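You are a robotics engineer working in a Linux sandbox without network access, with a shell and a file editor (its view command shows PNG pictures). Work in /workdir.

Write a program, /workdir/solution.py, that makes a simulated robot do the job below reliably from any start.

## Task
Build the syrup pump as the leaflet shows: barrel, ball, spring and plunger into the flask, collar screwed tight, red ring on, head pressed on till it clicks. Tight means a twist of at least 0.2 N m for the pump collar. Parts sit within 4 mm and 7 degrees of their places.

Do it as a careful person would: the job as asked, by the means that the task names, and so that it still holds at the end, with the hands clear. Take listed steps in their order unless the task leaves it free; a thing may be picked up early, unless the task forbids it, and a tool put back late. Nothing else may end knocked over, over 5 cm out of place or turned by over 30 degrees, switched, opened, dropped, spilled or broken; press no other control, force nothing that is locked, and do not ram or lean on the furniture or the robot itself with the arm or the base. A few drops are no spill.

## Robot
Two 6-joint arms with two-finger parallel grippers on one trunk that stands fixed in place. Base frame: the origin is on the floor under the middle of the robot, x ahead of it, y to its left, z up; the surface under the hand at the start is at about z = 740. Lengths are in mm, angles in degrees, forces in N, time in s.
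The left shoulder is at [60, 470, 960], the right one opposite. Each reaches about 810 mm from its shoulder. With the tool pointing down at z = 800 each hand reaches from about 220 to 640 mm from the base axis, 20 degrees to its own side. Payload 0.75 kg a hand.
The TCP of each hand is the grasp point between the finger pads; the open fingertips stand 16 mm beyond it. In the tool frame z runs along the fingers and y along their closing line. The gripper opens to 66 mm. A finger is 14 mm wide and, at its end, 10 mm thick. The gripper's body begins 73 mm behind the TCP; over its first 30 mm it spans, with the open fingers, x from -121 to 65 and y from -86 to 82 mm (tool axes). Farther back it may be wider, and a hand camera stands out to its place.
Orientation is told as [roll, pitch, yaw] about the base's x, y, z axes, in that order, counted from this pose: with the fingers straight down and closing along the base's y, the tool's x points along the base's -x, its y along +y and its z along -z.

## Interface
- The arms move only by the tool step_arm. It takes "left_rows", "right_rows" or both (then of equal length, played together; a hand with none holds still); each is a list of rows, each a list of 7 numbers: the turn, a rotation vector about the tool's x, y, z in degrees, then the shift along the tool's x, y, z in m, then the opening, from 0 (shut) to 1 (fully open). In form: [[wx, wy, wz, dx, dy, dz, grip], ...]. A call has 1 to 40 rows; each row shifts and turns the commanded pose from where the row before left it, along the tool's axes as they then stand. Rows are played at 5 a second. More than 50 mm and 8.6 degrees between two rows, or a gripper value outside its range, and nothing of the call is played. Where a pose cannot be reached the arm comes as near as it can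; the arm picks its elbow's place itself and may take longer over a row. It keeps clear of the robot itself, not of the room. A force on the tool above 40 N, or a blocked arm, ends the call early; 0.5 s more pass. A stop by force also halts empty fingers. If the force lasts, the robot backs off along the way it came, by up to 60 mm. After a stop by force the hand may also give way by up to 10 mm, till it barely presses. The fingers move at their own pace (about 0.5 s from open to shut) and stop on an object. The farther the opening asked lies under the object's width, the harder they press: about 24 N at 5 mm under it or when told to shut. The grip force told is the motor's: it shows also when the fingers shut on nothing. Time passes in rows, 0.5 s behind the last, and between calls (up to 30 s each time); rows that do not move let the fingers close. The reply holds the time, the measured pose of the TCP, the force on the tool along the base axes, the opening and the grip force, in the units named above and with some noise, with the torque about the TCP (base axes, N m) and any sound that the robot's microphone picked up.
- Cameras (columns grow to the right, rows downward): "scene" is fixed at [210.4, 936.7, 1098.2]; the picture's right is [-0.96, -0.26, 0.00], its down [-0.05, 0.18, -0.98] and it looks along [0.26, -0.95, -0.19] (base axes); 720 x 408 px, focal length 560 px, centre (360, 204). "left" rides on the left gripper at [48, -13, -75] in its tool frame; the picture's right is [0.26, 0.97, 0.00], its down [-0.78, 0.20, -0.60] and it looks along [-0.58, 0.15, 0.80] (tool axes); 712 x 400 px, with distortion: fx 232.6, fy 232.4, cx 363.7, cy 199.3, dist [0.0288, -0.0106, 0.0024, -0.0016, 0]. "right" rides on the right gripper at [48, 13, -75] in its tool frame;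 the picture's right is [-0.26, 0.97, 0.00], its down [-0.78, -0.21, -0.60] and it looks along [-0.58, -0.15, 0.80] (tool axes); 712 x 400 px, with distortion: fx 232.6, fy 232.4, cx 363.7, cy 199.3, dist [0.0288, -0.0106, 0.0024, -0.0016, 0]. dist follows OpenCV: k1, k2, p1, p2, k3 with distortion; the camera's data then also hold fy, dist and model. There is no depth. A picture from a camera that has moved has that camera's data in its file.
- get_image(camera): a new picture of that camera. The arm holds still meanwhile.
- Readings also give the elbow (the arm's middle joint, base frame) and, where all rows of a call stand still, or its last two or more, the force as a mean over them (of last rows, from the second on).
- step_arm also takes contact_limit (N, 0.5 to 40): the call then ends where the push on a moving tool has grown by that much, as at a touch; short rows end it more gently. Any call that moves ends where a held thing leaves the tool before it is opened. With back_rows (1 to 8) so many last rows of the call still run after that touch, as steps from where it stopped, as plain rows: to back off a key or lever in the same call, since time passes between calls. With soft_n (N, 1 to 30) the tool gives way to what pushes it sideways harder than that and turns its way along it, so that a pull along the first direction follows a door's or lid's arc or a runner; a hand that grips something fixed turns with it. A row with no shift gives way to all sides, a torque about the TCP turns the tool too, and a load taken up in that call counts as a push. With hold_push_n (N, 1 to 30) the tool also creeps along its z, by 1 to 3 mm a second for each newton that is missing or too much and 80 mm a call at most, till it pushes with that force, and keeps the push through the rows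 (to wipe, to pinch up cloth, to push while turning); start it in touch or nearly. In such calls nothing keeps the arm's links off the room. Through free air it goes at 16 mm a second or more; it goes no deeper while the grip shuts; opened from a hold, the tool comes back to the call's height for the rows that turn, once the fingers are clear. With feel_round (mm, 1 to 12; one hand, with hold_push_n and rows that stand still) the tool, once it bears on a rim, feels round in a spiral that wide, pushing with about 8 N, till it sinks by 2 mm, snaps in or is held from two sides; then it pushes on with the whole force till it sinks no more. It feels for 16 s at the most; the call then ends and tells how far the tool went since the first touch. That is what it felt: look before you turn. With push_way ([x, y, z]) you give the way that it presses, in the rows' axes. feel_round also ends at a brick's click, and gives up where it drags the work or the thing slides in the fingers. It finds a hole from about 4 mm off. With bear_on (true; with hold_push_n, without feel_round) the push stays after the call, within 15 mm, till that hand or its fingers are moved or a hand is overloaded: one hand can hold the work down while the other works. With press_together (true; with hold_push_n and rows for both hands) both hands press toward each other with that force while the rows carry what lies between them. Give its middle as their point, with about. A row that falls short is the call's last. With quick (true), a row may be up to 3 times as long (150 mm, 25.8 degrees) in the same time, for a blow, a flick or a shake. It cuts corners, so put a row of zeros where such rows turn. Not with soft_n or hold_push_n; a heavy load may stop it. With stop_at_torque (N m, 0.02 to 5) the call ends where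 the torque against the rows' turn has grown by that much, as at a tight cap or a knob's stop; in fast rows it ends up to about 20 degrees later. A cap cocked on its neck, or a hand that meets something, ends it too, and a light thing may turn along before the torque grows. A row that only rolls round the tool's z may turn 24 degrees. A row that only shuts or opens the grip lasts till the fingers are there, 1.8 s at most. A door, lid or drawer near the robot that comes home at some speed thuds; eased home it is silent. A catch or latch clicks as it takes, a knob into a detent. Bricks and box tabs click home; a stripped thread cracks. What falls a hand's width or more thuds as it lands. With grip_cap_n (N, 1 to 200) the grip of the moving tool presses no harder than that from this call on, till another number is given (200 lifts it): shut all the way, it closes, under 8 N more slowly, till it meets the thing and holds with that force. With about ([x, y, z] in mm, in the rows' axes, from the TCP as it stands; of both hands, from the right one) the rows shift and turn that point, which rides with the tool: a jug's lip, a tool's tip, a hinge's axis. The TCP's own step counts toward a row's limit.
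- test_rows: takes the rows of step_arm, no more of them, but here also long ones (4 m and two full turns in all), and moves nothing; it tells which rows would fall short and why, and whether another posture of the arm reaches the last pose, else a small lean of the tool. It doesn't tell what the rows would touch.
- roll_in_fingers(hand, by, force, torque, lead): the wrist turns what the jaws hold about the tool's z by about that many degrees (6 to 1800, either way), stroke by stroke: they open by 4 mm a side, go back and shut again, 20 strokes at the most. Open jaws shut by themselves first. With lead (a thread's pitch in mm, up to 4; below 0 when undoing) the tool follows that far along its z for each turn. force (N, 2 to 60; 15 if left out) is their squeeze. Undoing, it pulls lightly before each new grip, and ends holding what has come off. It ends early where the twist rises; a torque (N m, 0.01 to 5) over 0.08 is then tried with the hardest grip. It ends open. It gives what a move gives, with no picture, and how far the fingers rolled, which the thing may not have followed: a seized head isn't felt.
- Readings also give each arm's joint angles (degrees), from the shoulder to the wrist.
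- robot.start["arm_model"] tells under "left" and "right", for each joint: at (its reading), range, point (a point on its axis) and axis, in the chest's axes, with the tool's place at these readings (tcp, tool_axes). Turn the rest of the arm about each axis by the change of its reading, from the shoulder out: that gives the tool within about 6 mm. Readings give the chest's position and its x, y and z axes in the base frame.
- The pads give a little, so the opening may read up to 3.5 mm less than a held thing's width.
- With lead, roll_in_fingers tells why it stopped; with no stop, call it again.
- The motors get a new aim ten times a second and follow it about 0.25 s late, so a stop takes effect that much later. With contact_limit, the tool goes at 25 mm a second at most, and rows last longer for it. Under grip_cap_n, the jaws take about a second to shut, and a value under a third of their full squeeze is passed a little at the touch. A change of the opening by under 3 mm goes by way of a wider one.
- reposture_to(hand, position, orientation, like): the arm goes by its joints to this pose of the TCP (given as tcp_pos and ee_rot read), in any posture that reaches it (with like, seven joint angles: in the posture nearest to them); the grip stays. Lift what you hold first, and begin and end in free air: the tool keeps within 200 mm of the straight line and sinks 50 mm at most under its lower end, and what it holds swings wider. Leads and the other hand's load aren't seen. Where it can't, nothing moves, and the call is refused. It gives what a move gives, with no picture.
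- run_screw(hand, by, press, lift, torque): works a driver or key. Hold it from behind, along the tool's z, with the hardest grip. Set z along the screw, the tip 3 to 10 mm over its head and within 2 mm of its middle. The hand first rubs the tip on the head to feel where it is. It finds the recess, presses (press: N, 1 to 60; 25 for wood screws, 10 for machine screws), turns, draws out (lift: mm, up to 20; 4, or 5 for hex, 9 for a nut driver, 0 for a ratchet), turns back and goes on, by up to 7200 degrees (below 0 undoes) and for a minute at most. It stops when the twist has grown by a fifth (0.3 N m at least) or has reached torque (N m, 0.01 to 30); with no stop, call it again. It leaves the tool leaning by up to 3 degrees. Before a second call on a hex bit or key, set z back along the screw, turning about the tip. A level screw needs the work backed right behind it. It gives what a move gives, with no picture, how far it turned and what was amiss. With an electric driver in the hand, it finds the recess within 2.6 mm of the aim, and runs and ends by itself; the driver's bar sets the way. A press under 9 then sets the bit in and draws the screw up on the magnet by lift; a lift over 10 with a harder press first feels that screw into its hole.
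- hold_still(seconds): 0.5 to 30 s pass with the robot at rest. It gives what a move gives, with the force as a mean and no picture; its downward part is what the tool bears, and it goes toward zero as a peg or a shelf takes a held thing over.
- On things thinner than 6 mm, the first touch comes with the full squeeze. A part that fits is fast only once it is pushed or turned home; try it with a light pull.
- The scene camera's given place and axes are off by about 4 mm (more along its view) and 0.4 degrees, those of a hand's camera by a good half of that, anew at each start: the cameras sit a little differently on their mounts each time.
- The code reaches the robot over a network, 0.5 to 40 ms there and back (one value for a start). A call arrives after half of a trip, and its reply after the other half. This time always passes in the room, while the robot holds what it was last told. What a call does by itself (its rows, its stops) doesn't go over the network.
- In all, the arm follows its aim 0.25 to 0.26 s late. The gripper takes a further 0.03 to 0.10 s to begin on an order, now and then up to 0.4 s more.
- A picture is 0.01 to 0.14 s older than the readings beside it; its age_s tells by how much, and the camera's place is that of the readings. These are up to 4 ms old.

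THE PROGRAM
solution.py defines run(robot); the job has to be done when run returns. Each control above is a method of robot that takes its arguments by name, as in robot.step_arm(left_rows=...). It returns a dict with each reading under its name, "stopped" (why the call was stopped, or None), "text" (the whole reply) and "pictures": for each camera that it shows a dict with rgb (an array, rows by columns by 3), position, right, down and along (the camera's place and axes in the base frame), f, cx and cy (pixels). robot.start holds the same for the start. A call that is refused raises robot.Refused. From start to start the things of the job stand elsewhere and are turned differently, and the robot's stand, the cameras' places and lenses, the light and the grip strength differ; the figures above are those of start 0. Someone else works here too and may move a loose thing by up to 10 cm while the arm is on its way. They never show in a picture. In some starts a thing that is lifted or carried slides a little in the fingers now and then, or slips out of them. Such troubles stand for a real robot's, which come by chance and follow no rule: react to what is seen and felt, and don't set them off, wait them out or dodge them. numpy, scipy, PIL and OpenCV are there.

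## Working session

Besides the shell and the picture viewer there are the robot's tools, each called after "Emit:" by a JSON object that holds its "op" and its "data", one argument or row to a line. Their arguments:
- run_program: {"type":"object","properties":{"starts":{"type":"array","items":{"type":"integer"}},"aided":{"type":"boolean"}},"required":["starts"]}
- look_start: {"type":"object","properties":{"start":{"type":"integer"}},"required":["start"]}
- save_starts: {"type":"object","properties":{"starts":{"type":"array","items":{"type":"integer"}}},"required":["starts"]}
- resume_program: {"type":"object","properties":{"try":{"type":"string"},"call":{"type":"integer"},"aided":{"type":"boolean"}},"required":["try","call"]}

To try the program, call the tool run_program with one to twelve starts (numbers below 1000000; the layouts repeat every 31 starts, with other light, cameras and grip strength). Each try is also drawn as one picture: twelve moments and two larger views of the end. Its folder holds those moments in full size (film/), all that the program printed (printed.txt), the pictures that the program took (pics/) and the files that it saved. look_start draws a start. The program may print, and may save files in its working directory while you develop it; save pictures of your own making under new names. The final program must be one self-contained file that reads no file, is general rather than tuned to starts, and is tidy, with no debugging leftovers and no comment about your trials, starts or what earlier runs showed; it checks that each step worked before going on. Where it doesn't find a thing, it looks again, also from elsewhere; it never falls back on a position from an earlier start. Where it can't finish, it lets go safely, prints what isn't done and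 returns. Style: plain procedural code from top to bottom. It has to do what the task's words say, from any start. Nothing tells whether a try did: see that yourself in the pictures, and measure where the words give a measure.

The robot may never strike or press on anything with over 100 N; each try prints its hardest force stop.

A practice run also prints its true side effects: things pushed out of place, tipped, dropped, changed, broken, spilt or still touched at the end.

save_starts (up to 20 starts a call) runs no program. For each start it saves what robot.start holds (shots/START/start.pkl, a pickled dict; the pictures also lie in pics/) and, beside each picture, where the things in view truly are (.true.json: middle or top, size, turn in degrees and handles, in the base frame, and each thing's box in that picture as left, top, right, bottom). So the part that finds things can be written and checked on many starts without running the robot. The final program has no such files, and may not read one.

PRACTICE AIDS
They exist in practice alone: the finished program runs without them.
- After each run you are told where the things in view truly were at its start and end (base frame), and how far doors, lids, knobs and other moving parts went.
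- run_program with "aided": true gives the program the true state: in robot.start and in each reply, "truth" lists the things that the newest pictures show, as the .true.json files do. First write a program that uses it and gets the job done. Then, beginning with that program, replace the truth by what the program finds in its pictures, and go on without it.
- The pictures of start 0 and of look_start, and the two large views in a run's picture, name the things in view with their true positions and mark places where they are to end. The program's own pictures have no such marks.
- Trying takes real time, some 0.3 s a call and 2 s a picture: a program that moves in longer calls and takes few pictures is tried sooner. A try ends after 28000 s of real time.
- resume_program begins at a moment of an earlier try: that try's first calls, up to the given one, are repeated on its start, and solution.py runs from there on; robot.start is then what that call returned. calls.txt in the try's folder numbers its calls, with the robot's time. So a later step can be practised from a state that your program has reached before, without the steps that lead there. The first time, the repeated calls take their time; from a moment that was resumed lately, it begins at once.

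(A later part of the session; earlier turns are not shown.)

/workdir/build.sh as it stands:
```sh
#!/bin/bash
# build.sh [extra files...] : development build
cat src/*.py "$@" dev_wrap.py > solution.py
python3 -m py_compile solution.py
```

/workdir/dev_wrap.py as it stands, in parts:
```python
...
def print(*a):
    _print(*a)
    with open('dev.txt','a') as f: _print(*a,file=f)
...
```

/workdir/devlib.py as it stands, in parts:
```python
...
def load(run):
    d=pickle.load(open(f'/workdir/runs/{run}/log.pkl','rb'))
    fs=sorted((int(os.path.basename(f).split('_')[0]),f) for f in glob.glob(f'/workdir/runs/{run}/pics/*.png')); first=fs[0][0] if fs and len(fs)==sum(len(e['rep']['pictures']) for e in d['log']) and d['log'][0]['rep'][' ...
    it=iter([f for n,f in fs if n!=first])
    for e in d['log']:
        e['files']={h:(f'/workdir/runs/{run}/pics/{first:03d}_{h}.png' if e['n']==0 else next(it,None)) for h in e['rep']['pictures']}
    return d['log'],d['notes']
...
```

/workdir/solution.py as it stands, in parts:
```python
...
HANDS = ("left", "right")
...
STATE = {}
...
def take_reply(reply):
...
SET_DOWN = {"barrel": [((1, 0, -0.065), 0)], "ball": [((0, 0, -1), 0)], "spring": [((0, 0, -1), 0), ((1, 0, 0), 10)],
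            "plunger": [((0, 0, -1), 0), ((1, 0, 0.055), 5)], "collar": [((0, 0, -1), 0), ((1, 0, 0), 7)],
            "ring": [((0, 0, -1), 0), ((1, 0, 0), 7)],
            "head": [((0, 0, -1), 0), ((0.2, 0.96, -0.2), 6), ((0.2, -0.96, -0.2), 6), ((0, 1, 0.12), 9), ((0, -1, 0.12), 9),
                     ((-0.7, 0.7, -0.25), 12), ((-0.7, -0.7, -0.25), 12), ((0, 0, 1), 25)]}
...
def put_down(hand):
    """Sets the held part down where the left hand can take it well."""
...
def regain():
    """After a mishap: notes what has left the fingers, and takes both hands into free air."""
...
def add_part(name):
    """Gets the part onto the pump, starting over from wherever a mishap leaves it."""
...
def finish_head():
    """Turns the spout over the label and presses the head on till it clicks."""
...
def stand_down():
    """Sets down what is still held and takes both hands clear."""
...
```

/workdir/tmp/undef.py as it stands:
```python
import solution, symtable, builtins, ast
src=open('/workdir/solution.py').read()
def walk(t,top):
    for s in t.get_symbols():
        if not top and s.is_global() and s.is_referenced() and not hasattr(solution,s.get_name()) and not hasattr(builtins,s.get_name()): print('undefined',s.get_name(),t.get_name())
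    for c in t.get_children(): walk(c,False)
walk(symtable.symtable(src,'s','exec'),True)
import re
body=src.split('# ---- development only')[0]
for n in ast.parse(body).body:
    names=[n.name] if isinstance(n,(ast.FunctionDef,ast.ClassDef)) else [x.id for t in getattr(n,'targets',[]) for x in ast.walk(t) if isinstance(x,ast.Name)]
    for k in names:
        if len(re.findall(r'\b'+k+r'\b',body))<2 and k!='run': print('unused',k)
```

```bash
cd /workdir; cat > exp/down.py <<'EOF'
def _resume(robot):
    d=_pickle.load(open('/workdir/runs/048_start239/log.pkl','rb'))
    s=[s for s in d['snaps'] if s[1]=='down' and s[0]==609][0]
    STATE.clear(); STATE.update(s[2]); STATE['robot']=robot
    p=_pickle.load(open('/workdir/shots/239/start.pkl','rb'))['pictures']
    for h in HANDS: STATE[h]['first picture']=p[h]
    take_reply(robot.start)
    add_part('head'); finish_head(); print('done')
    stand_down()
EOF
cat src/*.py dev_wrap.py exp/down.py > solution.py; sed -n 608,613p runs/048_start239/calls.txt | cut -c1-150
```

```text
608 835.9 s step_arm
609 835.9 s get_image
610 867.6 s step_arm
611 869.4 s step_arm
```

Emit:
{"op": "resume_program", "data": {
  "try": "048_start239",
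  "call": 609,
  "aided": true
}}

```text
start 239: the program ran to its end; ended at 967 s after 90 calls; force stops 0; side effects: none; picture: runs/050_start239/film.png
truly, at the start (base frame, mm): syrup flask middle [392.0, 208.0, 815.0], turned 156.0 degrees; pump barrel middle [544.0, -181.0, 760.0], turned -101.0 degrees; valve ball middle [484.0, -261.0, 754.0], turned 21.0 degrees; pump spring middle [552.0, -93.0, 763.0], turned 148.0 degrees; pump plunger middle [517.0, -126.0, 785.0], turned -93.0 degrees; portion ring middle [360.0, -6.0, 754.0], turned -157.0 degrees; pump collar middle [461.0, -308.0, 750.0], turned 6.0 degrees; pump head middle [677.0, -150.0, 754.0], turned 1.0 degrees; pump parts board middle [412.0, -126.0, 766.0], turned -93.0 degrees; pump leaflet middle [703.0, 140.0, 873.0], turned -93.0 degrees
truly, at the end (base frame, mm): syrup flask middle [392.0, 209.0, 815.0], turned 155.0 degrees; pump plunger middle [392.0, 209.0, 906.0], turned 9.0 degrees; portion ring middle [392.0, 209.0, 903.0], turned -148.0 degrees; pump collar middle [392.0, 209.0, 886.0], turned 16.0 degrees; pump head middle [400.0, 227.0, 945.0], turned 156.0 degrees; scrap tray middle [485.0, 710.0, 755.0], turned -90.0 degrees
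done
```

```bash
cd /workdir; cat > exp/down2.py <<'EOF'
def _resume(robot):
    d=_pickle.load(open('/workdir/runs/048_start239/log.pkl','rb'))
    s=[s for s in d['snaps'] if s[1]=='down' and s[0]==609][0]
    STATE.clear(); STATE.update(s[2]); STATE['robot']=robot
    p=_pickle.load(open('/workdir/shots/239/start.pkl','rb'))['pictures']
    for h in HANDS: STATE[h]['first picture']=p[h]
    take_reply(robot.start)
    keep=SET_DOWN['head']; SET_DOWN['head']=[]
    try: put_down('right')
    except Trouble as t: print(t); regain()
    SET_DOWN['head']=keep
    add_part('head'); finish_head(); print('done')
    stand_down()
EOF
cat src/*.py dev_wrap.py exp/down2.py > solution.py
```

```text
(no output)
```

Emit:
{"op": "resume_program", "data": {
  "try": "048_start239",
  "call": 609,
  "aided": true
}}

```text
start 239: the program ran to its end; ended at 969 s after 88 calls; force stops 0; side effects: none; picture: runs/051_start239/film.png
truly, at the start (base frame, mm): syrup flask middle [392.0, 208.0, 815.0], turned 156.0 degrees; pump barrel middle [544.0, -181.0, 760.0], turned -101.0 degrees; valve ball middle [484.0, -261.0, 754.0], turned 21.0 degrees; pump spring middle [552.0, -93.0, 763.0], turned 148.0 degrees; pump plunger middle [517.0, -126.0, 785.0], turned -93.0 degrees; portion ring middle [360.0, -6.0, 754.0], turned -157.0 degrees; pump collar middle [461.0, -308.0, 750.0], turned 6.0 degrees; pump head middle [677.0, -150.0, 754.0], turned 1.0 degrees; pump parts board middle [412.0, -126.0, 766.0], turned -93.0 degrees; pump leaflet middle [703.0, 140.0, 873.0], turned -93.0 degrees
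truly, at the end (base frame, mm): syrup flask middle [392.0, 209.0, 815.0], turned 155.0 degrees; pump plunger middle [392.0, 209.0, 906.0], turned -170.0 degrees; portion ring middle [392.0, 209.0, 903.0], turned -147.0 degrees; pump collar middle [392.0, 209.0, 886.0], turned 17.0 degrees; pump head middle [400.0, 227.0, 944.0], turned 156.0 degrees; scrap tray middle [485.0, 710.0, 755.0], turned -90.0 degrees
done
```

```bash
cd /workdir; head -40 runs/051_start239/dev.txt; cat tmp/near.py; python3 tmp/undef.py; ./build.sh
```

```text
[0 837s] put down right
[5 851s] load head like 0.39 d [-0.08 -0.03  0.34] lean 34.3>35.0 y 0.5 w 30.6 <err [-9.7  0.2  2. ] tilt 35/32>
[8 856s] let go head held at [-0.62 -1.27  1.39] F [2.8, 5.0, 0.9]
[10 859s] == add head
[19 874s] sight head moved [-4.8   5.25 -3.63] ax [-0.  0.  1.] like 0.46
[19 874s] grip left cost 0.0 gap 30.0 pinch (22, 32) tilt 0
[27 886s] load head like 0.48 d [-0.31 -0.02 -1.43] lean 0.2>0.3 y -0.4 w 30.4 <err [-7.8  0.6 -0.5] tilt 1/0>
[27 886s] took head [('left', 30.4, 32.8)]
[27 886s] put on head lean 0 angle 180 end 194
[34 895s] load head like 0.56 d [ 0.09  0.04 -0.19] lean 0.3>0.3 y -0.4 w 30.4 <err [-9.6  0.8  0. ] tilt 0/0>
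[34 895s] pump True d [0.05 0.29 0.69] like 0.53 [-0.01 -0.01  1.  ]
[43 904s] load head like 0.51 d [-0.   -0.02  0.03] lean 0.3>0.2 y -0.5 w 30.4 <err [-9.1  1.1 -0.3] tilt 0/0>
[43 904s] let go head held at [ 1.5  -0.31  1.27] F [3.3, -2.3, 6.6]
[52 914s] pump True d [ 0.02  0.04 -0.02] like 0.49 [-0.01 -0.01  1.  ]
[52 914s] on pump head True at [ -0.86  -0.91 195.06] tilt 2.4 yaw 180.0 like 0.48 <true d[-1.5 -1. ] low 195.5 tilt 2 relyaw 115>
[52 914s] == finish head
[60 926s] label 66 true 65.0
[67 935s] pump True d [-0.23 -0.23 -1.23] like 0.47 [-0.01 -0.01  1.  ]
[67 935s] on pump head True at [ -0.82  -0.76 196.26] tilt 2.3 yaw 179.9 like 0.51 <true d[-1.5 -1. ] low 195.5 tilt 2 relyaw 115>
[75 950s] !! step_arm snap None
[76 951s] pressed True [-0.3, -1.7, 14.5]
[86 962s] pump True d [0.41 0.28 0.96] like 0.41 [-0.01 -0.01  1.  ]
[86 962s] on pump head True at [ -0.51  -0.42 189.23] tilt 1.3 yaw 65.9 like 0.50 <true d[0.07 0.19] low 189.5 tilt 1 relyaw 1>
done
[88 969s] END cpu 16
import sys,glob,re
import numpy as np
for d in sorted(glob.glob(f'/workdir/runs/{sys.argv[1]}_*')):
    out=[]; part=''
    for l in open(d+'/dev.txt'):
        l=l.rstrip()
        m=re.search(r'== (.*)',l)
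        if m: part=m[1]
        if not l.startswith('[') and 'is in place' not in l: out.append(f'{part}: {l[:90]}')
        m=re.search(r'settle left \[(.*)\]',l)
        if m:
            v=np.array(m[1].split(),float)
            if np.hypot(*v[:2])>2.3 or abs(v[2])>4: out.append(f'{part}: {l}')
        m=re.search(r'(sight \w+|load \w+|pump True|on pump \w+).* like (\S+)',l)
        if m and float(m[2])<0.245: out.append(f'{part}: {l[:150]}')
        m=re.search(r'grip \w+ cost (\S+) gap (\S+)',l)
        if m and float(m[2])<4.5: out.append(f'{part}: {l}')
        if 'SHOVE' in l or 'search' in l or ('!!' in l and 'snap' not in l and 'click' not in l): out.append(f'{part}: {l[:120]}')
        m=re.search(r'F \[(.*)\]',l)
        if m and abs(np.array(m[1].split(','),float)).max()>11: out.append(f'{part}: {l[:120]}')
        if 'END' in l: end=l
    print('==',d.split('/')[-1],end)
    for o in out[:int(sys.argv[2]) if len(sys.argv)>2 else 14]: print('   ',o)
```

Emit:
{"op": "run_program", "data": {
  "starts": [245,246,247,248,249,250,251,252,253,254,255,256],
  "aided": true
}}

```text
start 245: the program ran to its end; ended at 830 s after 623 calls; force stops 0; side effects: none; picture: runs/052_start245/film.png
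truly, at the start (base frame, mm): syrup flask middle [347.0, 151.0, 815.0], turned -157.0 degrees; pump barrel middle [383.0, -204.0, 760.0], turned 144.0 degrees; valve ball middle [335.0, -107.0, 754.0], turned -100.0 degrees; pump spring middle [486.0, -175.0, 763.0], turned -39.0 degrees; pump plunger middle [480.0, -130.0, 785.0], turned -90.0 degrees; portion ring middle [360.0, 35.0, 746.0], turned -18.0 degrees; pump collar middle [485.0, 115.0, 750.0], turned 116.0 degrees; pump head middle [402.0, -40.0, 762.0], turned 28.0 degrees; pump parts board middle [375.0, -135.0, 766.0], turned -90.0 degrees; pump leaflet middle [663.0, 197.0, 873.0], turned -92.0 degrees
truly, at the end (base frame, mm): syrup flask middle [346.0, 152.0, 815.0], turned -158.0 degrees; pump plunger middle [345.0, 152.0, 906.0], turned 116.0 degrees; portion ring middle [345.0, 152.0, 903.0], turned -3.0 degrees; pump collar middle [346.0, 152.0, 886.0], turned 110.0 degrees; pump head middle [339.0, 170.0, 945.0], turned -158.0 degrees
the barrel is in place
the ball is in place
the spring is in place
the plunger is in place
the collar is in place
the ring is in place
the head is in place

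start 246: the program ran to its end; ended at 843 s after 631 calls; force stops 0; side effects: none; picture: runs/052_start246/film.png
truly, at the start (base frame, mm): syrup flask middle [407.0, 275.0, 815.0], turned -26.0 degrees; pump barrel middle [570.0, 25.0, 760.0], turned -70.0 degrees; valve ball middle [622.0, -157.0, 754.0], turned -101.0 degrees; pump spring middle [303.0, -151.0, 755.0], turned -145.0 degrees; pump plunger middle [587.0, -87.0, 785.0], turned -89.0 degrees; portion ring middle [443.0, 27.0, 754.0], turned 81.0 degrees; pump collar middle [567.0, -193.0, 758.0], turned 137.0 degrees; pump head middle [441.0, 124.0, 754.0], turned -101.0 degrees; pump parts board middle [482.0, -93.0, 766.0], turned -89.0 degrees
truly, at the end (base frame, mm): syrup flask middle [407.0, 276.0, 815.0], turned -26.0 degrees; pump plunger middle [406.0, 276.0, 906.0], turned 18.0 degrees; portion ring middle [406.0, 276.0, 903.0], turned 108.0 degrees; pump collar middle [407.0, 276.0, 886.0], turned -175.0 degrees; pump head middle [398.0, 258.0, 945.0], turned -26.0 degrees
the barrel is in place
the ball is in place
the spring is in place
the plunger is in place
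the collar is in place
the ring is in place
the head is in place

start 247: the program ran to its end; ended at 876 s after 644 calls; force stops 0; side effects: none; picture: runs/052_start247/film.png
truly, at the start (base frame, mm): syrup flask middle [513.0, 212.0, 815.0], turned 180.0 degrees; pump barrel middle [485.0, 113.0, 752.0], turned 108.0 degrees; valve ball middle [495.0, -84.0, 754.0], turned 9.0 degrees; pump spring middle [465.0, -185.0, 763.0], turned -40.0 degrees; pump plunger middle [630.0, -80.0, 785.0], turned -90.0 degrees; portion ring middle [592.0, 222.0, 746.0], turned -125.0 degrees; pump collar middle [514.0, -9.0, 758.0], turned 108.0 degrees; pump head middle [491.0, -266.0, 754.0], turned 86.0 degrees; pump parts board middle [525.0, -85.0, 766.0], turned -90.0 degrees
truly, at the end (base frame, mm): syrup flask middle [513.0, 213.0, 815.0], turned 179.0 degrees; portion ring middle [512.0, 214.0, 903.0], turned 40.0 degrees; pump collar middle [513.0, 213.0, 886.0], turned 116.0 degrees; pump head middle [513.0, 234.0, 944.0], turned 179.0 degrees
the barrel is in place
the ball is in place
the spring is in place
the plunger is in place
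the collar is in place
the ring is in place
the head is in place

start 248: the program ran to its end; ended at 943 s after 679 calls; force stops 0; side effects: none; picture: runs/052_start248/film.png
truly, at the start (base frame, mm): syrup flask middle [575.0, 216.0, 815.0], turned -19.0 degrees; pump barrel middle [454.0, 215.0, 752.0], turned 60.0 degrees; valve ball middle [343.0, 29.0, 754.0], turned -52.0 degrees; pump spring middle [406.0, -182.0, 755.0], turned -76.0 degrees; pump plunger middle [570.0, -10.0, 785.0], turned -88.0 degrees; portion ring middle [386.0, 94.0, 754.0], turned 46.0 degrees; pump collar middle [443.0, -111.0, 758.0], turned -59.0 degrees; pump head middle [573.0, -118.0, 762.0], turned -59.0 degrees; pump parts board middle [466.0, -18.0, 766.0], turned -88.0 degrees; pump leaflet middle [762.0, 223.0, 873.0], turned -88.0 degrees
truly, at the end (base frame, mm): syrup flask middle [574.0, 217.0, 815.0], turned -20.0 degrees; pump plunger middle [574.0, 217.0, 906.0], turned -120.0 degrees; portion ring middle [574.0, 217.0, 903.0], turned 62.0 degrees; pump collar middle [574.0, 217.0, 886.0], turned -24.0 degrees; pump head middle [568.0, 198.0, 945.0], turned -19.0 degrees
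the barrel did not go on
the barrel is in place
the ball is in place
the spring is in place
the plunger is in place
the collar is not where it was
the collar is in place
the ring is in place
the head is in place

start 249: the program ran to its end; ended at 905 s after 674 calls; force stops 0; side effects: none; picture: runs/052_start249/film.png
truly, at the start (base frame, mm): syrup flask middle [428.0, 176.0, 815.0], turned -158.0 degrees; pump barrel middle [396.0, -93.0, 760.0], turned 36.0 degrees; valve ball middle [488.0, -104.0, 754.0], turned 58.0 degrees; pump spring middle [429.0, -281.0, 763.0], turned -130.0 degrees; pump plunger middle [480.0, -180.0, 785.0], turned -90.0 degrees; portion ring middle [276.0, 30.0, 746.0], turned 60.0 degrees; pump collar middle [493.0, 62.0, 750.0], turned -86.0 degrees; pump head middle [549.0, -232.0, 762.0], turned 96.0 degrees; pump parts board middle [375.0, -185.0, 766.0], turned -90.0 degrees; pump leaflet middle [657.0, 126.0, 873.0], turned -88.0 degrees
truly, at the end (base frame, mm): syrup flask middle [425.0, 176.0, 815.0], turned -162.0 degrees; portion ring middle [426.0, 176.0, 903.0], turned 71.0 degrees; pump collar middle [425.0, 176.0, 886.0], turned -91.0 degrees; pump head middle [421.0, 195.0, 945.0], turned -162.0 degrees; pump parts board middle [375.0, -185.0, 766.0], turned -90.0 degrees
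the barrel is in place
the ball is in place
the spring is in place
the plunger is in place
the collar is in place
the ring is in place
the head is in place

start 250: the program ran to its end; ended at 770 s after 582 calls; force stops 0; side effects: none; picture: runs/052_start250/film.png
truly, at the start (base frame, mm): syrup flask middle [313.0, 289.0, 815.0], turned 31.0 degrees; pump barrel middle [413.0, -77.0, 760.0], turned -123.0 degrees; valve ball middle [287.0, -178.0, 754.0], turned -26.0 degrees; pump spring middle [446.0, 2.0, 763.0], turned -44.0 degrees; pump plunger middle [483.0, -61.0, 785.0], turned -95.0 degrees; portion ring middle [261.0, 175.0, 746.0], turned 98.0 degrees; pump collar middle [521.0, -152.0, 758.0], turned -108.0 degrees; pump head middle [327.0, 144.0, 754.0], turned -34.0 degrees; pump parts board middle [378.0, -58.0, 766.0], turned -95.0 degrees
truly, at the end (base frame, mm): syrup flask middle [311.0, 290.0, 815.0], turned 29.0 degrees; pump plunger middle [311.0, 290.0, 906.0], turned -65.0 degrees; portion ring middle [311.0, 290.0, 903.0], turned 118.0 degrees; pump collar middle [311.0, 290.0, 886.0], turned -56.0 degrees; pump head middle [320.0, 272.0, 944.0], turned 28.0 degrees; pump leaflet middle [585.0, 363.0, 873.0], turned -96.0 degrees
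the barrel is in place
the ball is in place
the spring is in place
the plunger is in place
the collar is in place
the ring is in place
the head is not where it was
the head is in place

start 251: the program ran to its end; ended at 813 s after 604 calls; force stops 0; side effects: none; picture: runs/052_start251/film.png
truly, at the start (base frame, mm): syrup flask middle [416.0, 280.0, 815.0], turned -86.0 degrees; pump barrel middle [622.0, 76.0, 755.0], turned 31.0 degrees; valve ball middle [560.0, -233.0, 746.0], turned 158.0 degrees; pump spring middle [306.0, -138.0, 755.0], turned 123.0 degrees; pump plunger middle [583.0, -78.0, 785.0], turned -91.0 degrees; portion ring middle [537.0, 25.0, 754.0], turned -116.0 degrees; pump collar middle [436.0, 20.0, 758.0], turned 137.0 degrees; pump head middle [612.0, 2.0, 762.0], turned 69.0 degrees; pump parts board middle [478.0, -82.0, 766.0], turned -91.0 degrees
truly, at the end (base frame, mm): syrup flask middle [415.0, 280.0, 815.0], turned -87.0 degrees; portion ring middle [415.0, 280.0, 903.0], turned -102.0 degrees; pump collar middle [415.0, 280.0, 886.0], turned 149.0 degrees; pump head middle [395.0, 280.0, 945.0], turned -87.0 degrees
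the barrel is in place
the ball is in place
the spring is in place
the plunger is in place
the collar is in place
the ring is in place
the head is in place

start 252: the program ran to its end; ended at 1276 s after 486 calls; force stops 0; side effects: none; picture: runs/052_start252/film.png
truly, at the start (base frame, mm): syrup flask middle [401.0, 123.0, 815.0], turned -89.0 degrees; pump barrel middle [319.0, -207.0, 760.0], turned 60.0 degrees; valve ball middle [508.0, -146.0, 754.0], turned -78.0 degrees; pump spring middle [275.0, -289.0, 747.0], turned 0.0 degrees; pump plunger middle [480.0, -130.0, 785.0], turned -90.0 degrees; portion ring middle [303.0, -38.0, 754.0], turned -131.0 degrees; pump collar middle [405.0, -287.0, 754.0], turned -53.0 degrees; pump head middle [366.0, -121.0, 762.0], turned 124.0 degrees; pump parts board middle [375.0, -135.0, 766.0], turned -90.0 degrees; pump leaflet middle [647.0, 115.0, 873.0], turned -90.0 degrees
truly, at the end (base frame, mm): syrup flask middle [401.0, 123.0, 815.0], turned -89.0 degrees; pump barrel middle [401.0, 123.0, 824.0], turned 110.0 degrees; valve ball middle [401.0, 123.0, 832.0], turned -38.0 degrees; pump spring middle [211.0, -323.0, 747.0], turned -158.0 degrees; pump plunger middle [480.0, -130.0, 785.0], turned -90.0 degrees; portion ring middle [303.0, -38.0, 754.0], turned -131.0 degrees; pump collar middle [405.0, -287.0, 754.0], turned -53.0 degrees; pump head middle [366.0, -121.0, 762.0], turned 124.0 degrees; scrap tray middle [435.0, 710.0, 755.0], turned -90.0 degrees
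the barrel is in place
the ball is in place
the fingers missed the spring
there is no way to get at the spring
there is no way to get at the spring
there is no way to get at the spring
there is no way to get at the spring
there is no way to get at the spring
there is no way to get at the spring
there is no way to get at the spring
there is no way to get at the spring
there is no way to get at the spring
there is no way to get at the spring
there is no way to get at the spring
there is no way to get at the spring
there is no way to get at the spring
there is no way to get at the spring
there is no way to get at the spring
there is no way to get at the spring
there is no way to get at the spring
there is no way to get at the spring
there is no way to get at the spring
there is no way to get at the spring
there is no way to get at the spring
there is no way to get at the spring
Not done: spring, plunger, collar, ring, head, because the spring could not be put on

start 253: the program ran to its end; ended at 842 s after 634 calls; force stops 0; side effects: none; picture: runs/052_start253/film.png
truly, at the start (base frame, mm): syrup flask middle [381.0, 149.0, 815.0], turned -102.0 degrees; pump barrel middle [461.0, 7.0, 760.0], turned 21.0 degrees; valve ball middle [301.0, -45.0, 754.0], turned 72.0 degrees; pump spring middle [380.0, -258.0, 755.0], turned 99.0 degrees; pump plunger middle [530.0, -80.0, 785.0], turned -90.0 degrees; portion ring middle [480.0, 194.0, 746.0], turned 78.0 degrees; pump collar middle [471.0, -170.0, 758.0], turned 141.0 degrees; pump head middle [566.0, -251.0, 754.0], turned -54.0 degrees; pump parts board middle [425.0, -85.0, 766.0], turned -90.0 degrees; pump leaflet middle [705.0, 152.0, 873.0], turned -89.0 degrees
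truly, at the end (base frame, mm): syrup flask middle [381.0, 150.0, 815.0], turned -103.0 degrees; pump plunger middle [381.0, 151.0, 906.0], turned 142.0 degrees; portion ring middle [381.0, 151.0, 903.0], turned -29.0 degrees; pump collar middle [381.0, 150.0, 886.0], turned 151.0 degrees; pump head middle [362.0, 156.0, 945.0], turned -103.0 degrees
the barrel is in place
the ball is in place
the spring is in place
the plunger is in place
the collar is in place
the ring is in place
the head is in place

start 254: the program ran to its end; ended at 939 s after 682 calls; force stops 0; side effects: none; picture: runs/052_start254/film.png
truly, at the start (base frame, mm): syrup flask middle [528.0, 140.0, 815.0], turned -31.0 degrees; pump barrel middle [404.0, -56.0, 760.0], turned -152.0 degrees; valve ball middle [362.0, -36.0, 754.0], turned -19.0 degrees; pump spring middle [515.0, -116.0, 763.0], turned -85.0 degrees; pump plunger middle [536.0, -74.0, 785.0], turned -91.0 degrees; portion ring middle [339.0, 64.0, 752.0], turned 64.0 degrees; pump collar middle [364.0, -136.0, 758.0], turned 11.0 degrees; pump head middle [582.0, -218.0, 762.0], turned 71.0 degrees; pump parts board middle [431.0, -78.0, 766.0], turned -91.0 degrees; pump leaflet middle [710.0, 177.0, 873.0], turned -89.0 degrees
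truly, at the end (base frame, mm): syrup flask middle [550.0, 198.0, 815.0], turned -32.0 degrees; pump plunger middle [549.0, 198.0, 906.0], turned 147.0 degrees; portion ring middle [549.0, 198.0, 903.0], turned -125.0 degrees; pump collar middle [550.0, 198.0, 886.0], turned 40.0 degrees; pump head middle [538.0, 181.0, 945.0], turned -32.0 degrees
the flask was not where it had been
the barrel is in place
the ball is in place
the spring is in place
the plunger is in place
the collar is in place
the ring is in place
the head is in place

start 255: the program ran to its end; ended at 822 s after 615 calls; force stops 0; side effects: none; picture: runs/052_start255/film.png
truly, at the start (base frame, mm): syrup flask middle [466.0, 240.0, 815.0], turned 113.0 degrees; pump barrel middle [509.0, -79.0, 760.0], turned 136.0 degrees; valve ball middle [294.0, -81.0, 754.0], turned 51.0 degrees; pump spring middle [247.0, -96.0, 747.0], turned -92.0 degrees; pump plunger middle [528.0, -26.0, 785.0], turned -90.0 degrees; portion ring middle [367.0, 173.0, 746.0], turned 98.0 degrees; pump collar middle [566.0, 62.0, 758.0], turned -27.0 degrees; pump head middle [399.0, 45.0, 762.0], turned 119.0 degrees; pump parts board middle [423.0, -32.0, 766.0], turned -90.0 degrees
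truly, at the end (base frame, mm): syrup flask middle [465.0, 240.0, 815.0], turned 112.0 degrees; pump plunger middle [464.0, 241.0, 906.0], turned -54.0 degrees; portion ring middle [464.0, 241.0, 903.0], turned 176.0 degrees; pump collar middle [465.0, 240.0, 886.0], turned -30.0 degrees; pump head middle [483.0, 248.0, 945.0], turned 112.0 degrees
the barrel is in place
the ball is in place
the spring is in place
the plunger is in place
the collar is in place
the ring is in place
the head is in place

start 256: the program ran to its end; ended at 820 s after 614 calls; force stops 0; side effects: none; picture: runs/052_start256/film.png
truly, at the start (base frame, mm): syrup flask middle [431.0, 259.0, 815.0], turned -9.0 degrees; pump barrel middle [487.0, -133.0, 760.0], turned -99.0 degrees; valve ball middle [384.0, -48.0, 754.0], turned 76.0 degrees; pump spring middle [354.0, -83.0, 763.0], turned -168.0 degrees; pump plunger middle [530.0, -30.0, 785.0], turned -90.0 degrees; portion ring middle [431.0, 96.0, 754.0], turned -7.0 degrees; pump collar middle [362.0, -208.0, 750.0], turned -60.0 degrees; pump head middle [553.0, 74.0, 762.0], turned 90.0 degrees; pump parts board middle [425.0, -35.0, 766.0], turned -90.0 degrees; pump leaflet middle [712.0, 247.0, 873.0], turned -88.0 degrees
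truly, at the end (base frame, mm): syrup flask middle [430.0, 259.0, 815.0], turned -9.0 degrees; pump plunger middle [431.0, 259.0, 906.0], turned 174.0 degrees; portion ring middle [430.0, 259.0, 903.0], turned 16.0 degrees; pump collar middle [430.0, 259.0, 886.0], turned -43.0 degrees; pump head middle [429.0, 239.0, 944.0], turned -10.0 degrees
the barrel is in place
the ball is in place
the spring is in place
the plunger is in place
the collar is not where it was
the collar is in place
the ring is in place
the head is in place
```

```bash
cd /workdir; python3 tmp/near.py 052 8; grep -n "add spring" -A32 runs/052_start252/dev.txt | cut -c1-200
```

```text
== 052_start245 [623 830s] END cpu 109
    add ring: [533 715s] load ring like 0.19 d [ 0.39 -0.13 -1.01] lean 5.5>-0.7 y -0.3 w 20.6 <err [-5.9  0.6 -0.3] tilt 6/6>
== 052_start246 [631 843s] END cpu 106
    add ball: [127 187s] grip right cost 14.9 gap 4.4 pinch (6, 12) tilt 15
    add collar: [360 500s] let go collar held at [0.84 0.02 2.38] F [-0.6, 0.6, 12.6]
    add ring: [539 719s] load ring like 0.19 d [ 0.36 -0.19 -1.09] lean 0.9>-4.2 y -1.4 w 20.6 <err [-4.4  3.7 -0.5] tilt 5/6>
== 052_start247 [644 876s] END cpu 123
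== 052_start248 [679 943s] END cpu 115
    add barrel: the barrel did not go on
    add barrel: [126 191s] load barrel like 0.23 d [-0.1   0.23  1.02] lean 105.9>105.5 y -0.2 w 22.6 <err [8.6 0.4 3.4] tilt 1/0>
    add plunger: [249 361s] settle left [-1.04  1.78 -4.65]
    add collar: the collar is not where it was
    add collar: [309 445s] search collar
    add head: [568 777s] SHOVE head ('head', array([25.98, 15.  ,  0.  ]), 'right') tilt 28
== 052_start249 [674 905s] END cpu 122
    add ring: [564 754s] load ring like 0.19 d [ 0.38 -0.12 -0.55] lean 0.6>-0.2 y -0.4 w 20.8 <err [-0.7  1.3 -0.4] tilt 1/1>
== 052_start250 [582 770s] END cpu 104
    add barrel: [101 159s] let go barrel held at [ 0.62 -0.36 26.11] F [1.2, 2.2, 11.7]
    add head: the head is not where it was
    add head: [485 631s] search head
== 052_start251 [604 813s] END cpu 111
    add ring: [520 704s] load ring like 0.21 d [ 0.21 -0.05 -0.24] lean -19.9>-20.1 y -0.2 w 20.5 <err [-3.2  1.  -0.4] tilt 0/0>
== 052_start252 [486 1276s] END cpu 1336
    add ball: [208 312s] load ball like 0.21 d [-0.08  0.11  0.  ] lean 0.0>0.0 y -0.0 w 9.9 <err [ 3.  -5.8 -0.7] tilt 0/20>
    add spring: the fingers missed the spring
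    add spring: [234 352s] search spring
    add spring: there is no way to get at the spring
    add spring: there is no way to get at the spring
    add spring: there is no way to get at the spring
    add spring: there is no way to get at the spring
    add spring: there is no way to get at the spring
== 052_start253 [634 842s] END cpu 110
    add barrel: [77 120s] grip left cost 9.0 gap 4.1 pinch (108, 23.5) tilt 15
    add barrel: [88 135s] settle left [-0.78  1.27 -4.38]
    add barrel: [113 172s] load barrel like 0.17 d [ 0.31  0.01 -1.31] lean 103.8>103.9 y -0.9 w 21.9 <err [-6.  -0.2 -1.9] tilt 1/2>
    add ring: [519 686s] load ring like 0.24 d [ 0.05 -0.08  0.34] lean -0.2>-1.6 y -0.1 w 20.5 <err [-6.   3.1 -1.6] tilt 1/0>
== 052_start254 [682 939s] END cpu 120
    add barrel: the flask was not where it had been
    add spring: [274 394s] settle left [-2.4   1.25 -0.26]
    add plunger: [315 448s] load plunger like 0.18 d [-1.9  -0.09  2.39] lean -39.0>-39.3 y -0.3 w 8.5 <err [ 1.2  2.9 -0.8] tilt 0/0>
    add ring: [538 728s] grip left cost 11.4 gap 3.8 pinch (6.5, 22) tilt 15
    add ring: [546 742s] grip left cost 9.3 gap 4.2 pinch (6.5, 22) tilt 20
== 052_start255 [615 822s] END cpu 113
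    add plunger: [273 392s] settle left [ 1.58 -1.69  0.58]
    add plunger: [292 413s] load plunger like 0.23 d [-0.72  0.04  0.3 ] lean -28.4>-26.3 y -1.2 w 8.5 <err [1.2 3.7 0.3] tilt 2/1>
    add ring: [518 688s] load ring like 0.18 d [ 0.37 -0.12 -0.64] lean -0.0>-0.9 y -0.2 w 20.9 <err [-0.4  4.1  1.1] tilt 1/1>
== 052_start256 [614 820s] END cpu 102
    add plunger: [254 353s] load plunger like 0.20 d [-0.36  0.06  0.33] lean -29.2>-29.1 y -0.1 w 8.5 <err [-3.1 -0.1 -1.3] tilt 0/1>
    add collar: the collar is not where it was
    add collar: [300 416s] search collar
    add ring: [528 702s] load ring like 0.20 d [ 0.34 -0.1  -0.67] lean 0.8>0.5 y -0.5 w 20.7 <err [-4.8 -0.5 -0.4] tilt 1/0>
44:[214 320s] == add spring
45-[222 333s] sight spring moved [1.98 3.96 2.6 ] ax [-0.05 -1.    0.  ] like 0.25
46-[222 333s] grip right cost 17.5 gap 5.5 pinch (22, 15.2) tilt 35
47-[230 345s] settle left [-0.43  0.48 -3.03]
48-the fingers missed the spring
49-[233 350s] regain
50-[234 352s] search spring
51-[254 374s]   -> [ 208.5  -325.1   747.62] ax[ 0.34 -0.94 -0.  ]
52-[265 392s] sight spring moved [ 1.96 -0.84 -0.  ] ax [ 0.37 -0.93 -0.  ] like 0.28
53-there is no way to get at the spring
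54-[265 392s] regain
55-[275 432s] sight spring moved [-1.43  2.81  0.01] ax [ 0.37 -0.93  0.  ] like 0.25
56-there is no way to get at the spring
57-[275 432s] regain
58-[286 473s] sight spring moved [ 1.62 -2.   -0.01] ax [ 0.36 -0.93 -0.  ] like 0.27
59-there is no way to get at the spring
60-[286 473s] regain
61-[296 513s] sight spring moved [-1.    0.79  0.01] ax [ 0.36 -0.93  0.  ] like 0.28
62-there is no way to get at the spring
63-[296 513s] regain
64-[306 553s] sight spring moved [-0.42  0.8  -0.01] ax [ 0.39 -0.92  0.  ] like 0.26
65-there is no way to get at the spring
66-[306 553s] regain
67-[317 594s] sight spring moved [0.37 0.15 0.01] ax [ 0.39 -0.92  0.  ] like 0.28
68-there is no way to get at the spring
69-[317 594s] regain
70-[327 634s] sight spring moved [ 0.83 -1.98  0.03] ax [ 0.41 -0.91  0.  ] like 0.28
71-there is no way to get at the spring
72-[327 634s] regain
73-[338 675s] sight spring moved [-0.32  0.86  0.01] ax [ 0.41 -0.91  0.  ] like 0.28
74-there is no way to get at the spring
75-[338 675s] regain
76-[348 715s] sight spring moved [ 0.2  -0.16  0.02] ax [ 0.41 -0.91  0.  ] like 0.28
```

```bash
cd /workdir; cat > tmp/t2.py <<'EOF'
from devlib import *
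run='052_start252'; D=pickle.load(open(f'/workdir/runs/{run}/log.pkl','rb'))
for e in D['log']:
    if 212<=e['n']<=256:
        t=[t for t in e['rep'].get('truth') or [] if 'spring' in t['name']]
        r=e['rep']
        print(e['n'],e['name'],r.get('time'),r.get('right_tcp_pos'),r.get('right_grip_width'),r.get('right_ft_force'),t and (t[0]['centre'],t[0]['yaw'],t[0]['tilt']))
EOF
./py tmp/t2.py; cat tmp/n2.py
```

```text
212 step_arm 319.0 [331.0, -382.2, 1013.8] 24.1 [0.8, -0.3, -0.7] ([275.0, -289.0, 747.0], 0.0, 90)
213 step_arm 319.7 [331.0, -382.2, 1013.8] 24.1 [-0.1, -0.3, 0.1] ([275.0, -289.0, 747.0], 0.0, 90)
214 get_image None None None None ([275.0, -289.0, 747.0], 0.0, 90)
215 step_arm 325.3 [330.9, -382.2, 1014.1] 24.1 [0.8, 1.1, 0.3] ([275.0, -289.0, 747.0], 0.0, 90)
216 step_arm 326.5 [330.4, -382.7, 1014.1] 66.1 [-0.7, 0.4, -0.7] ([275.0, -289.0, 747.0], 0.0, 90)
217 step_arm 330.6 [295.1, -315.1, 799.0] 66.1 [1.1, 1.0, 1.7] ([275.0, -289.0, 747.0], 0.0, 90)
218 step_arm 331.3 [294.8, -315.1, 798.6] 66.1 [-0.5, 0.8, 0.8] ([275.0, -289.0, 747.0], 0.0, 90)
219 get_image None None None None ([275.0, -289.0, 747.0], 0.0, 90)
220 step_arm 332.7 [293.2, -248.8, 798.1] 66.1 [-2.8, -3.5, 1.4] ([212.0, -323.0, 748.0], -158.0, 90)
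221 step_arm 333.4 [293.5, -248.5, 798.1] 66.1 [-2.3, -5.1, 1.6] ([211.0, -323.0, 747.0], -158.0, 90)
222 get_image None None None None ([211.0, -323.0, 747.0], -158.0, 90)
223 step_arm 336.3 [293.2, -247.9, 798.0] 31.2 [-2.9, -3.4, 1.2] ([211.0, -323.0, 747.0], -158.0, 90)
224 step_arm 337.7 [277.7, -278.7, 816.2] 31.2 [2.6, 5.4, -2.4] ([211.0, -323.0, 747.0], -158.0, 90)
225 step_arm 340.4 [276.5, -279.5, 761.2] 31.2 [-3.1, -4.6, 2.4] ([211.0, -323.0, 747.0], -158.0, 90)
226 step_arm 341.9 [277.3, -280.0, 755.9] 30.7 [-3.8, -2.7, 10.4] ([211.0, -323.0, 747.0], -158.0, 90)
227 step_arm 342.6 [277.4, -279.9, 755.9] 30.6 [-2.7, -3.5, 10.5] ([211.0, -323.0, 747.0], -158.0, 90)
228 step_arm 343.3 [277.4, -279.9, 755.9] 30.6 [-1.8, -3.1, 12.6] ([211.0, -323.0, 747.0], -158.0, 90)
229 step_arm 344.1 [277.5, -279.9, 755.8] 30.5 [-2.4, -2.7, 16.2] ([211.0, -323.0, 747.0], -158.0, 90)
230 step_arm 344.8 [277.2, -279.9, 755.9] 30.9 [-0.1, 1.6, 2.5] ([211.0, -323.0, 747.0], -158.0, 90)
231 step_arm 345.9 [277.2, -279.8, 756.0] 0.1 [-0.6, 0.1, 0.3] ([211.0, -323.0, 747.0], -158.0, 90)
232 step_arm 347.0 [277.2, -279.7, 756.0] 31.0 [-0.5, 0.1, 0.1] ([211.0, -323.0, 747.0], -158.0, 90)
233 step_arm 349.9 [276.9, -280.1, 811.7] 31.0 [0.3, -1.0, -3.8] ([211.0, -323.0, 747.0], -158.0, 90)
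234 step_arm 352.1 [276.1, -280.6, 846.1] 31.0 [-1.5, -0.6, -2.7] ([211.0, -323.0, 747.0], -158.0, 90)
235 step_arm 353.2 [276.2, -280.0, 846.9] 66.1 [-0.2, -0.1, -2.4] ([211.0, -323.0, 747.0], -158.0, 90)
236 reposture_to 353.9 [276.2, -279.9, 846.9] 66.1 [0.1, -0.7, -0.4] ([211.0, -323.0, 747.0], -158.0, 90)
237 step_arm 356.3 [320.2, -181.0, 897.6] 66.1 [-4.5, -4.6, -0.4] ([211.0, -323.0, 747.0], -158.0, 90)
238 step_arm 357.0 [320.4, -181.0, 897.7] 66.1 [-4.7, -4.9, -0.4] ([211.0, -323.0, 747.0], -158.0, 90)
239 get_image None None None None ([211.0, -323.0, 747.0], -158.0, 90)
240 step_arm 359.4 [219.4, -187.6, 899.4] 66.1 [2.2, 4.6, -1.3] ([211.0, -323.0, 747.0], -158.0, 90)
241 step_arm 360.1 [219.4, -187.6, 899.2] 66.1 [2.1, 5.2, -0.7] ([211.0, -323.0, 747.0], -158.0, 90)
242 get_image None None None None ([211.0, -323.0, 747.0], -158.0, 90)
243 step_arm 363.1 [204.1, -281.7, 914.3] 66.1 [2.0, 3.5, 1.5] ([211.0, -323.0, 747.0], -158.0, 90)
244 step_arm 363.8 [204.2, -281.9, 914.2] 66.1 [2.1, 3.0, 0.3] ([211.0, -323.0, 747.0], -158.0, 90)
245 get_image None None None None ([211.0, -323.0, 747.0], -158.0, 90)
246 step_arm 366.6 [262.5, -353.5, 913.9] 66.1 [1.1, 2.5, -0.4] ([211.0, -323.0, 747.0], -158.0, 90)
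247 step_arm 367.3 [262.4, -353.6, 913.9] 66.1 [1.7, 1.6, -0.3] ([211.0, -323.0, 747.0], -158.0, 90)
248 get_image None None None None ([211.0, -323.0, 747.0], -158.0, 90)
249 step_arm 370.1 [331.0, -330.3, 912.8] 66.1 [-4.0, -1.4, -1.5] ([211.0, -323.0, 747.0], -158.0, 90)
250 step_arm 370.8 [331.3, -330.2, 912.4] 66.1 [-3.3, -1.7, -0.8] ([211.0, -323.0, 747.0], -158.0, 90)
251 get_image None None None None ([211.0, -323.0, 747.0], -158.0, 90)
252 step_arm 372.8 [349.7, -245.3, 911.4] 66.1 [-3.6, -3.0, -0.9] ([211.0, -323.0, 747.0], -158.0, 90)
253 step_arm 373.5 [349.6, -245.0, 911.5] 66.1 [-4.3, -2.6, -0.4] ([211.0, -323.0, 747.0], -158.0, 90)
254 get_image None None None None ([211.0, -323.0, 747.0], -158.0, 90)
255 step_arm 378.2 [350.0, -243.9, 911.8] 66.1 [-3.2, -2.5, -0.7] ([211.0, -323.0, 747.0], -158.0, 90)
256 step_arm 383.6 [251.7, -257.0, 816.7] 66.1 [1.7, 0.1, 2.7] ([211.0, -323.0, 747.0], -158.0, 90)
from devlib import *
run=sys.argv[1]; a,b=int(sys.argv[2]),int(sys.argv[3]); L,N=load(run)
ims=[]
for e in L:
    if a<=e['n']<=b and e['name']=='get_image':
        h=e['kw']['camera']; restore(run,e['n']); v=make_view(h,getpic(run,e,h)); im=(whitened(v)*200).astype(np.float32)
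        for tag,n,pose,solids in N:
            if n==e['n']:
                v['pose']=pose
                for q in project(v,edges_seen(v,solids,spacing=5)[0]): cv2.circle(im,tuple(np.round(q*8).astype(int).tolist()),5,(0,255,0),-1,shift=3)
        im=im[::-1,::-1].copy(); cv2.putText(im,str(e['n'])+h,(3,16),0,.6,(255,255,0),1); ims.append(im)
show(ims,int(sys.argv[4]) if len(sys.argv)>4 else 2)
```

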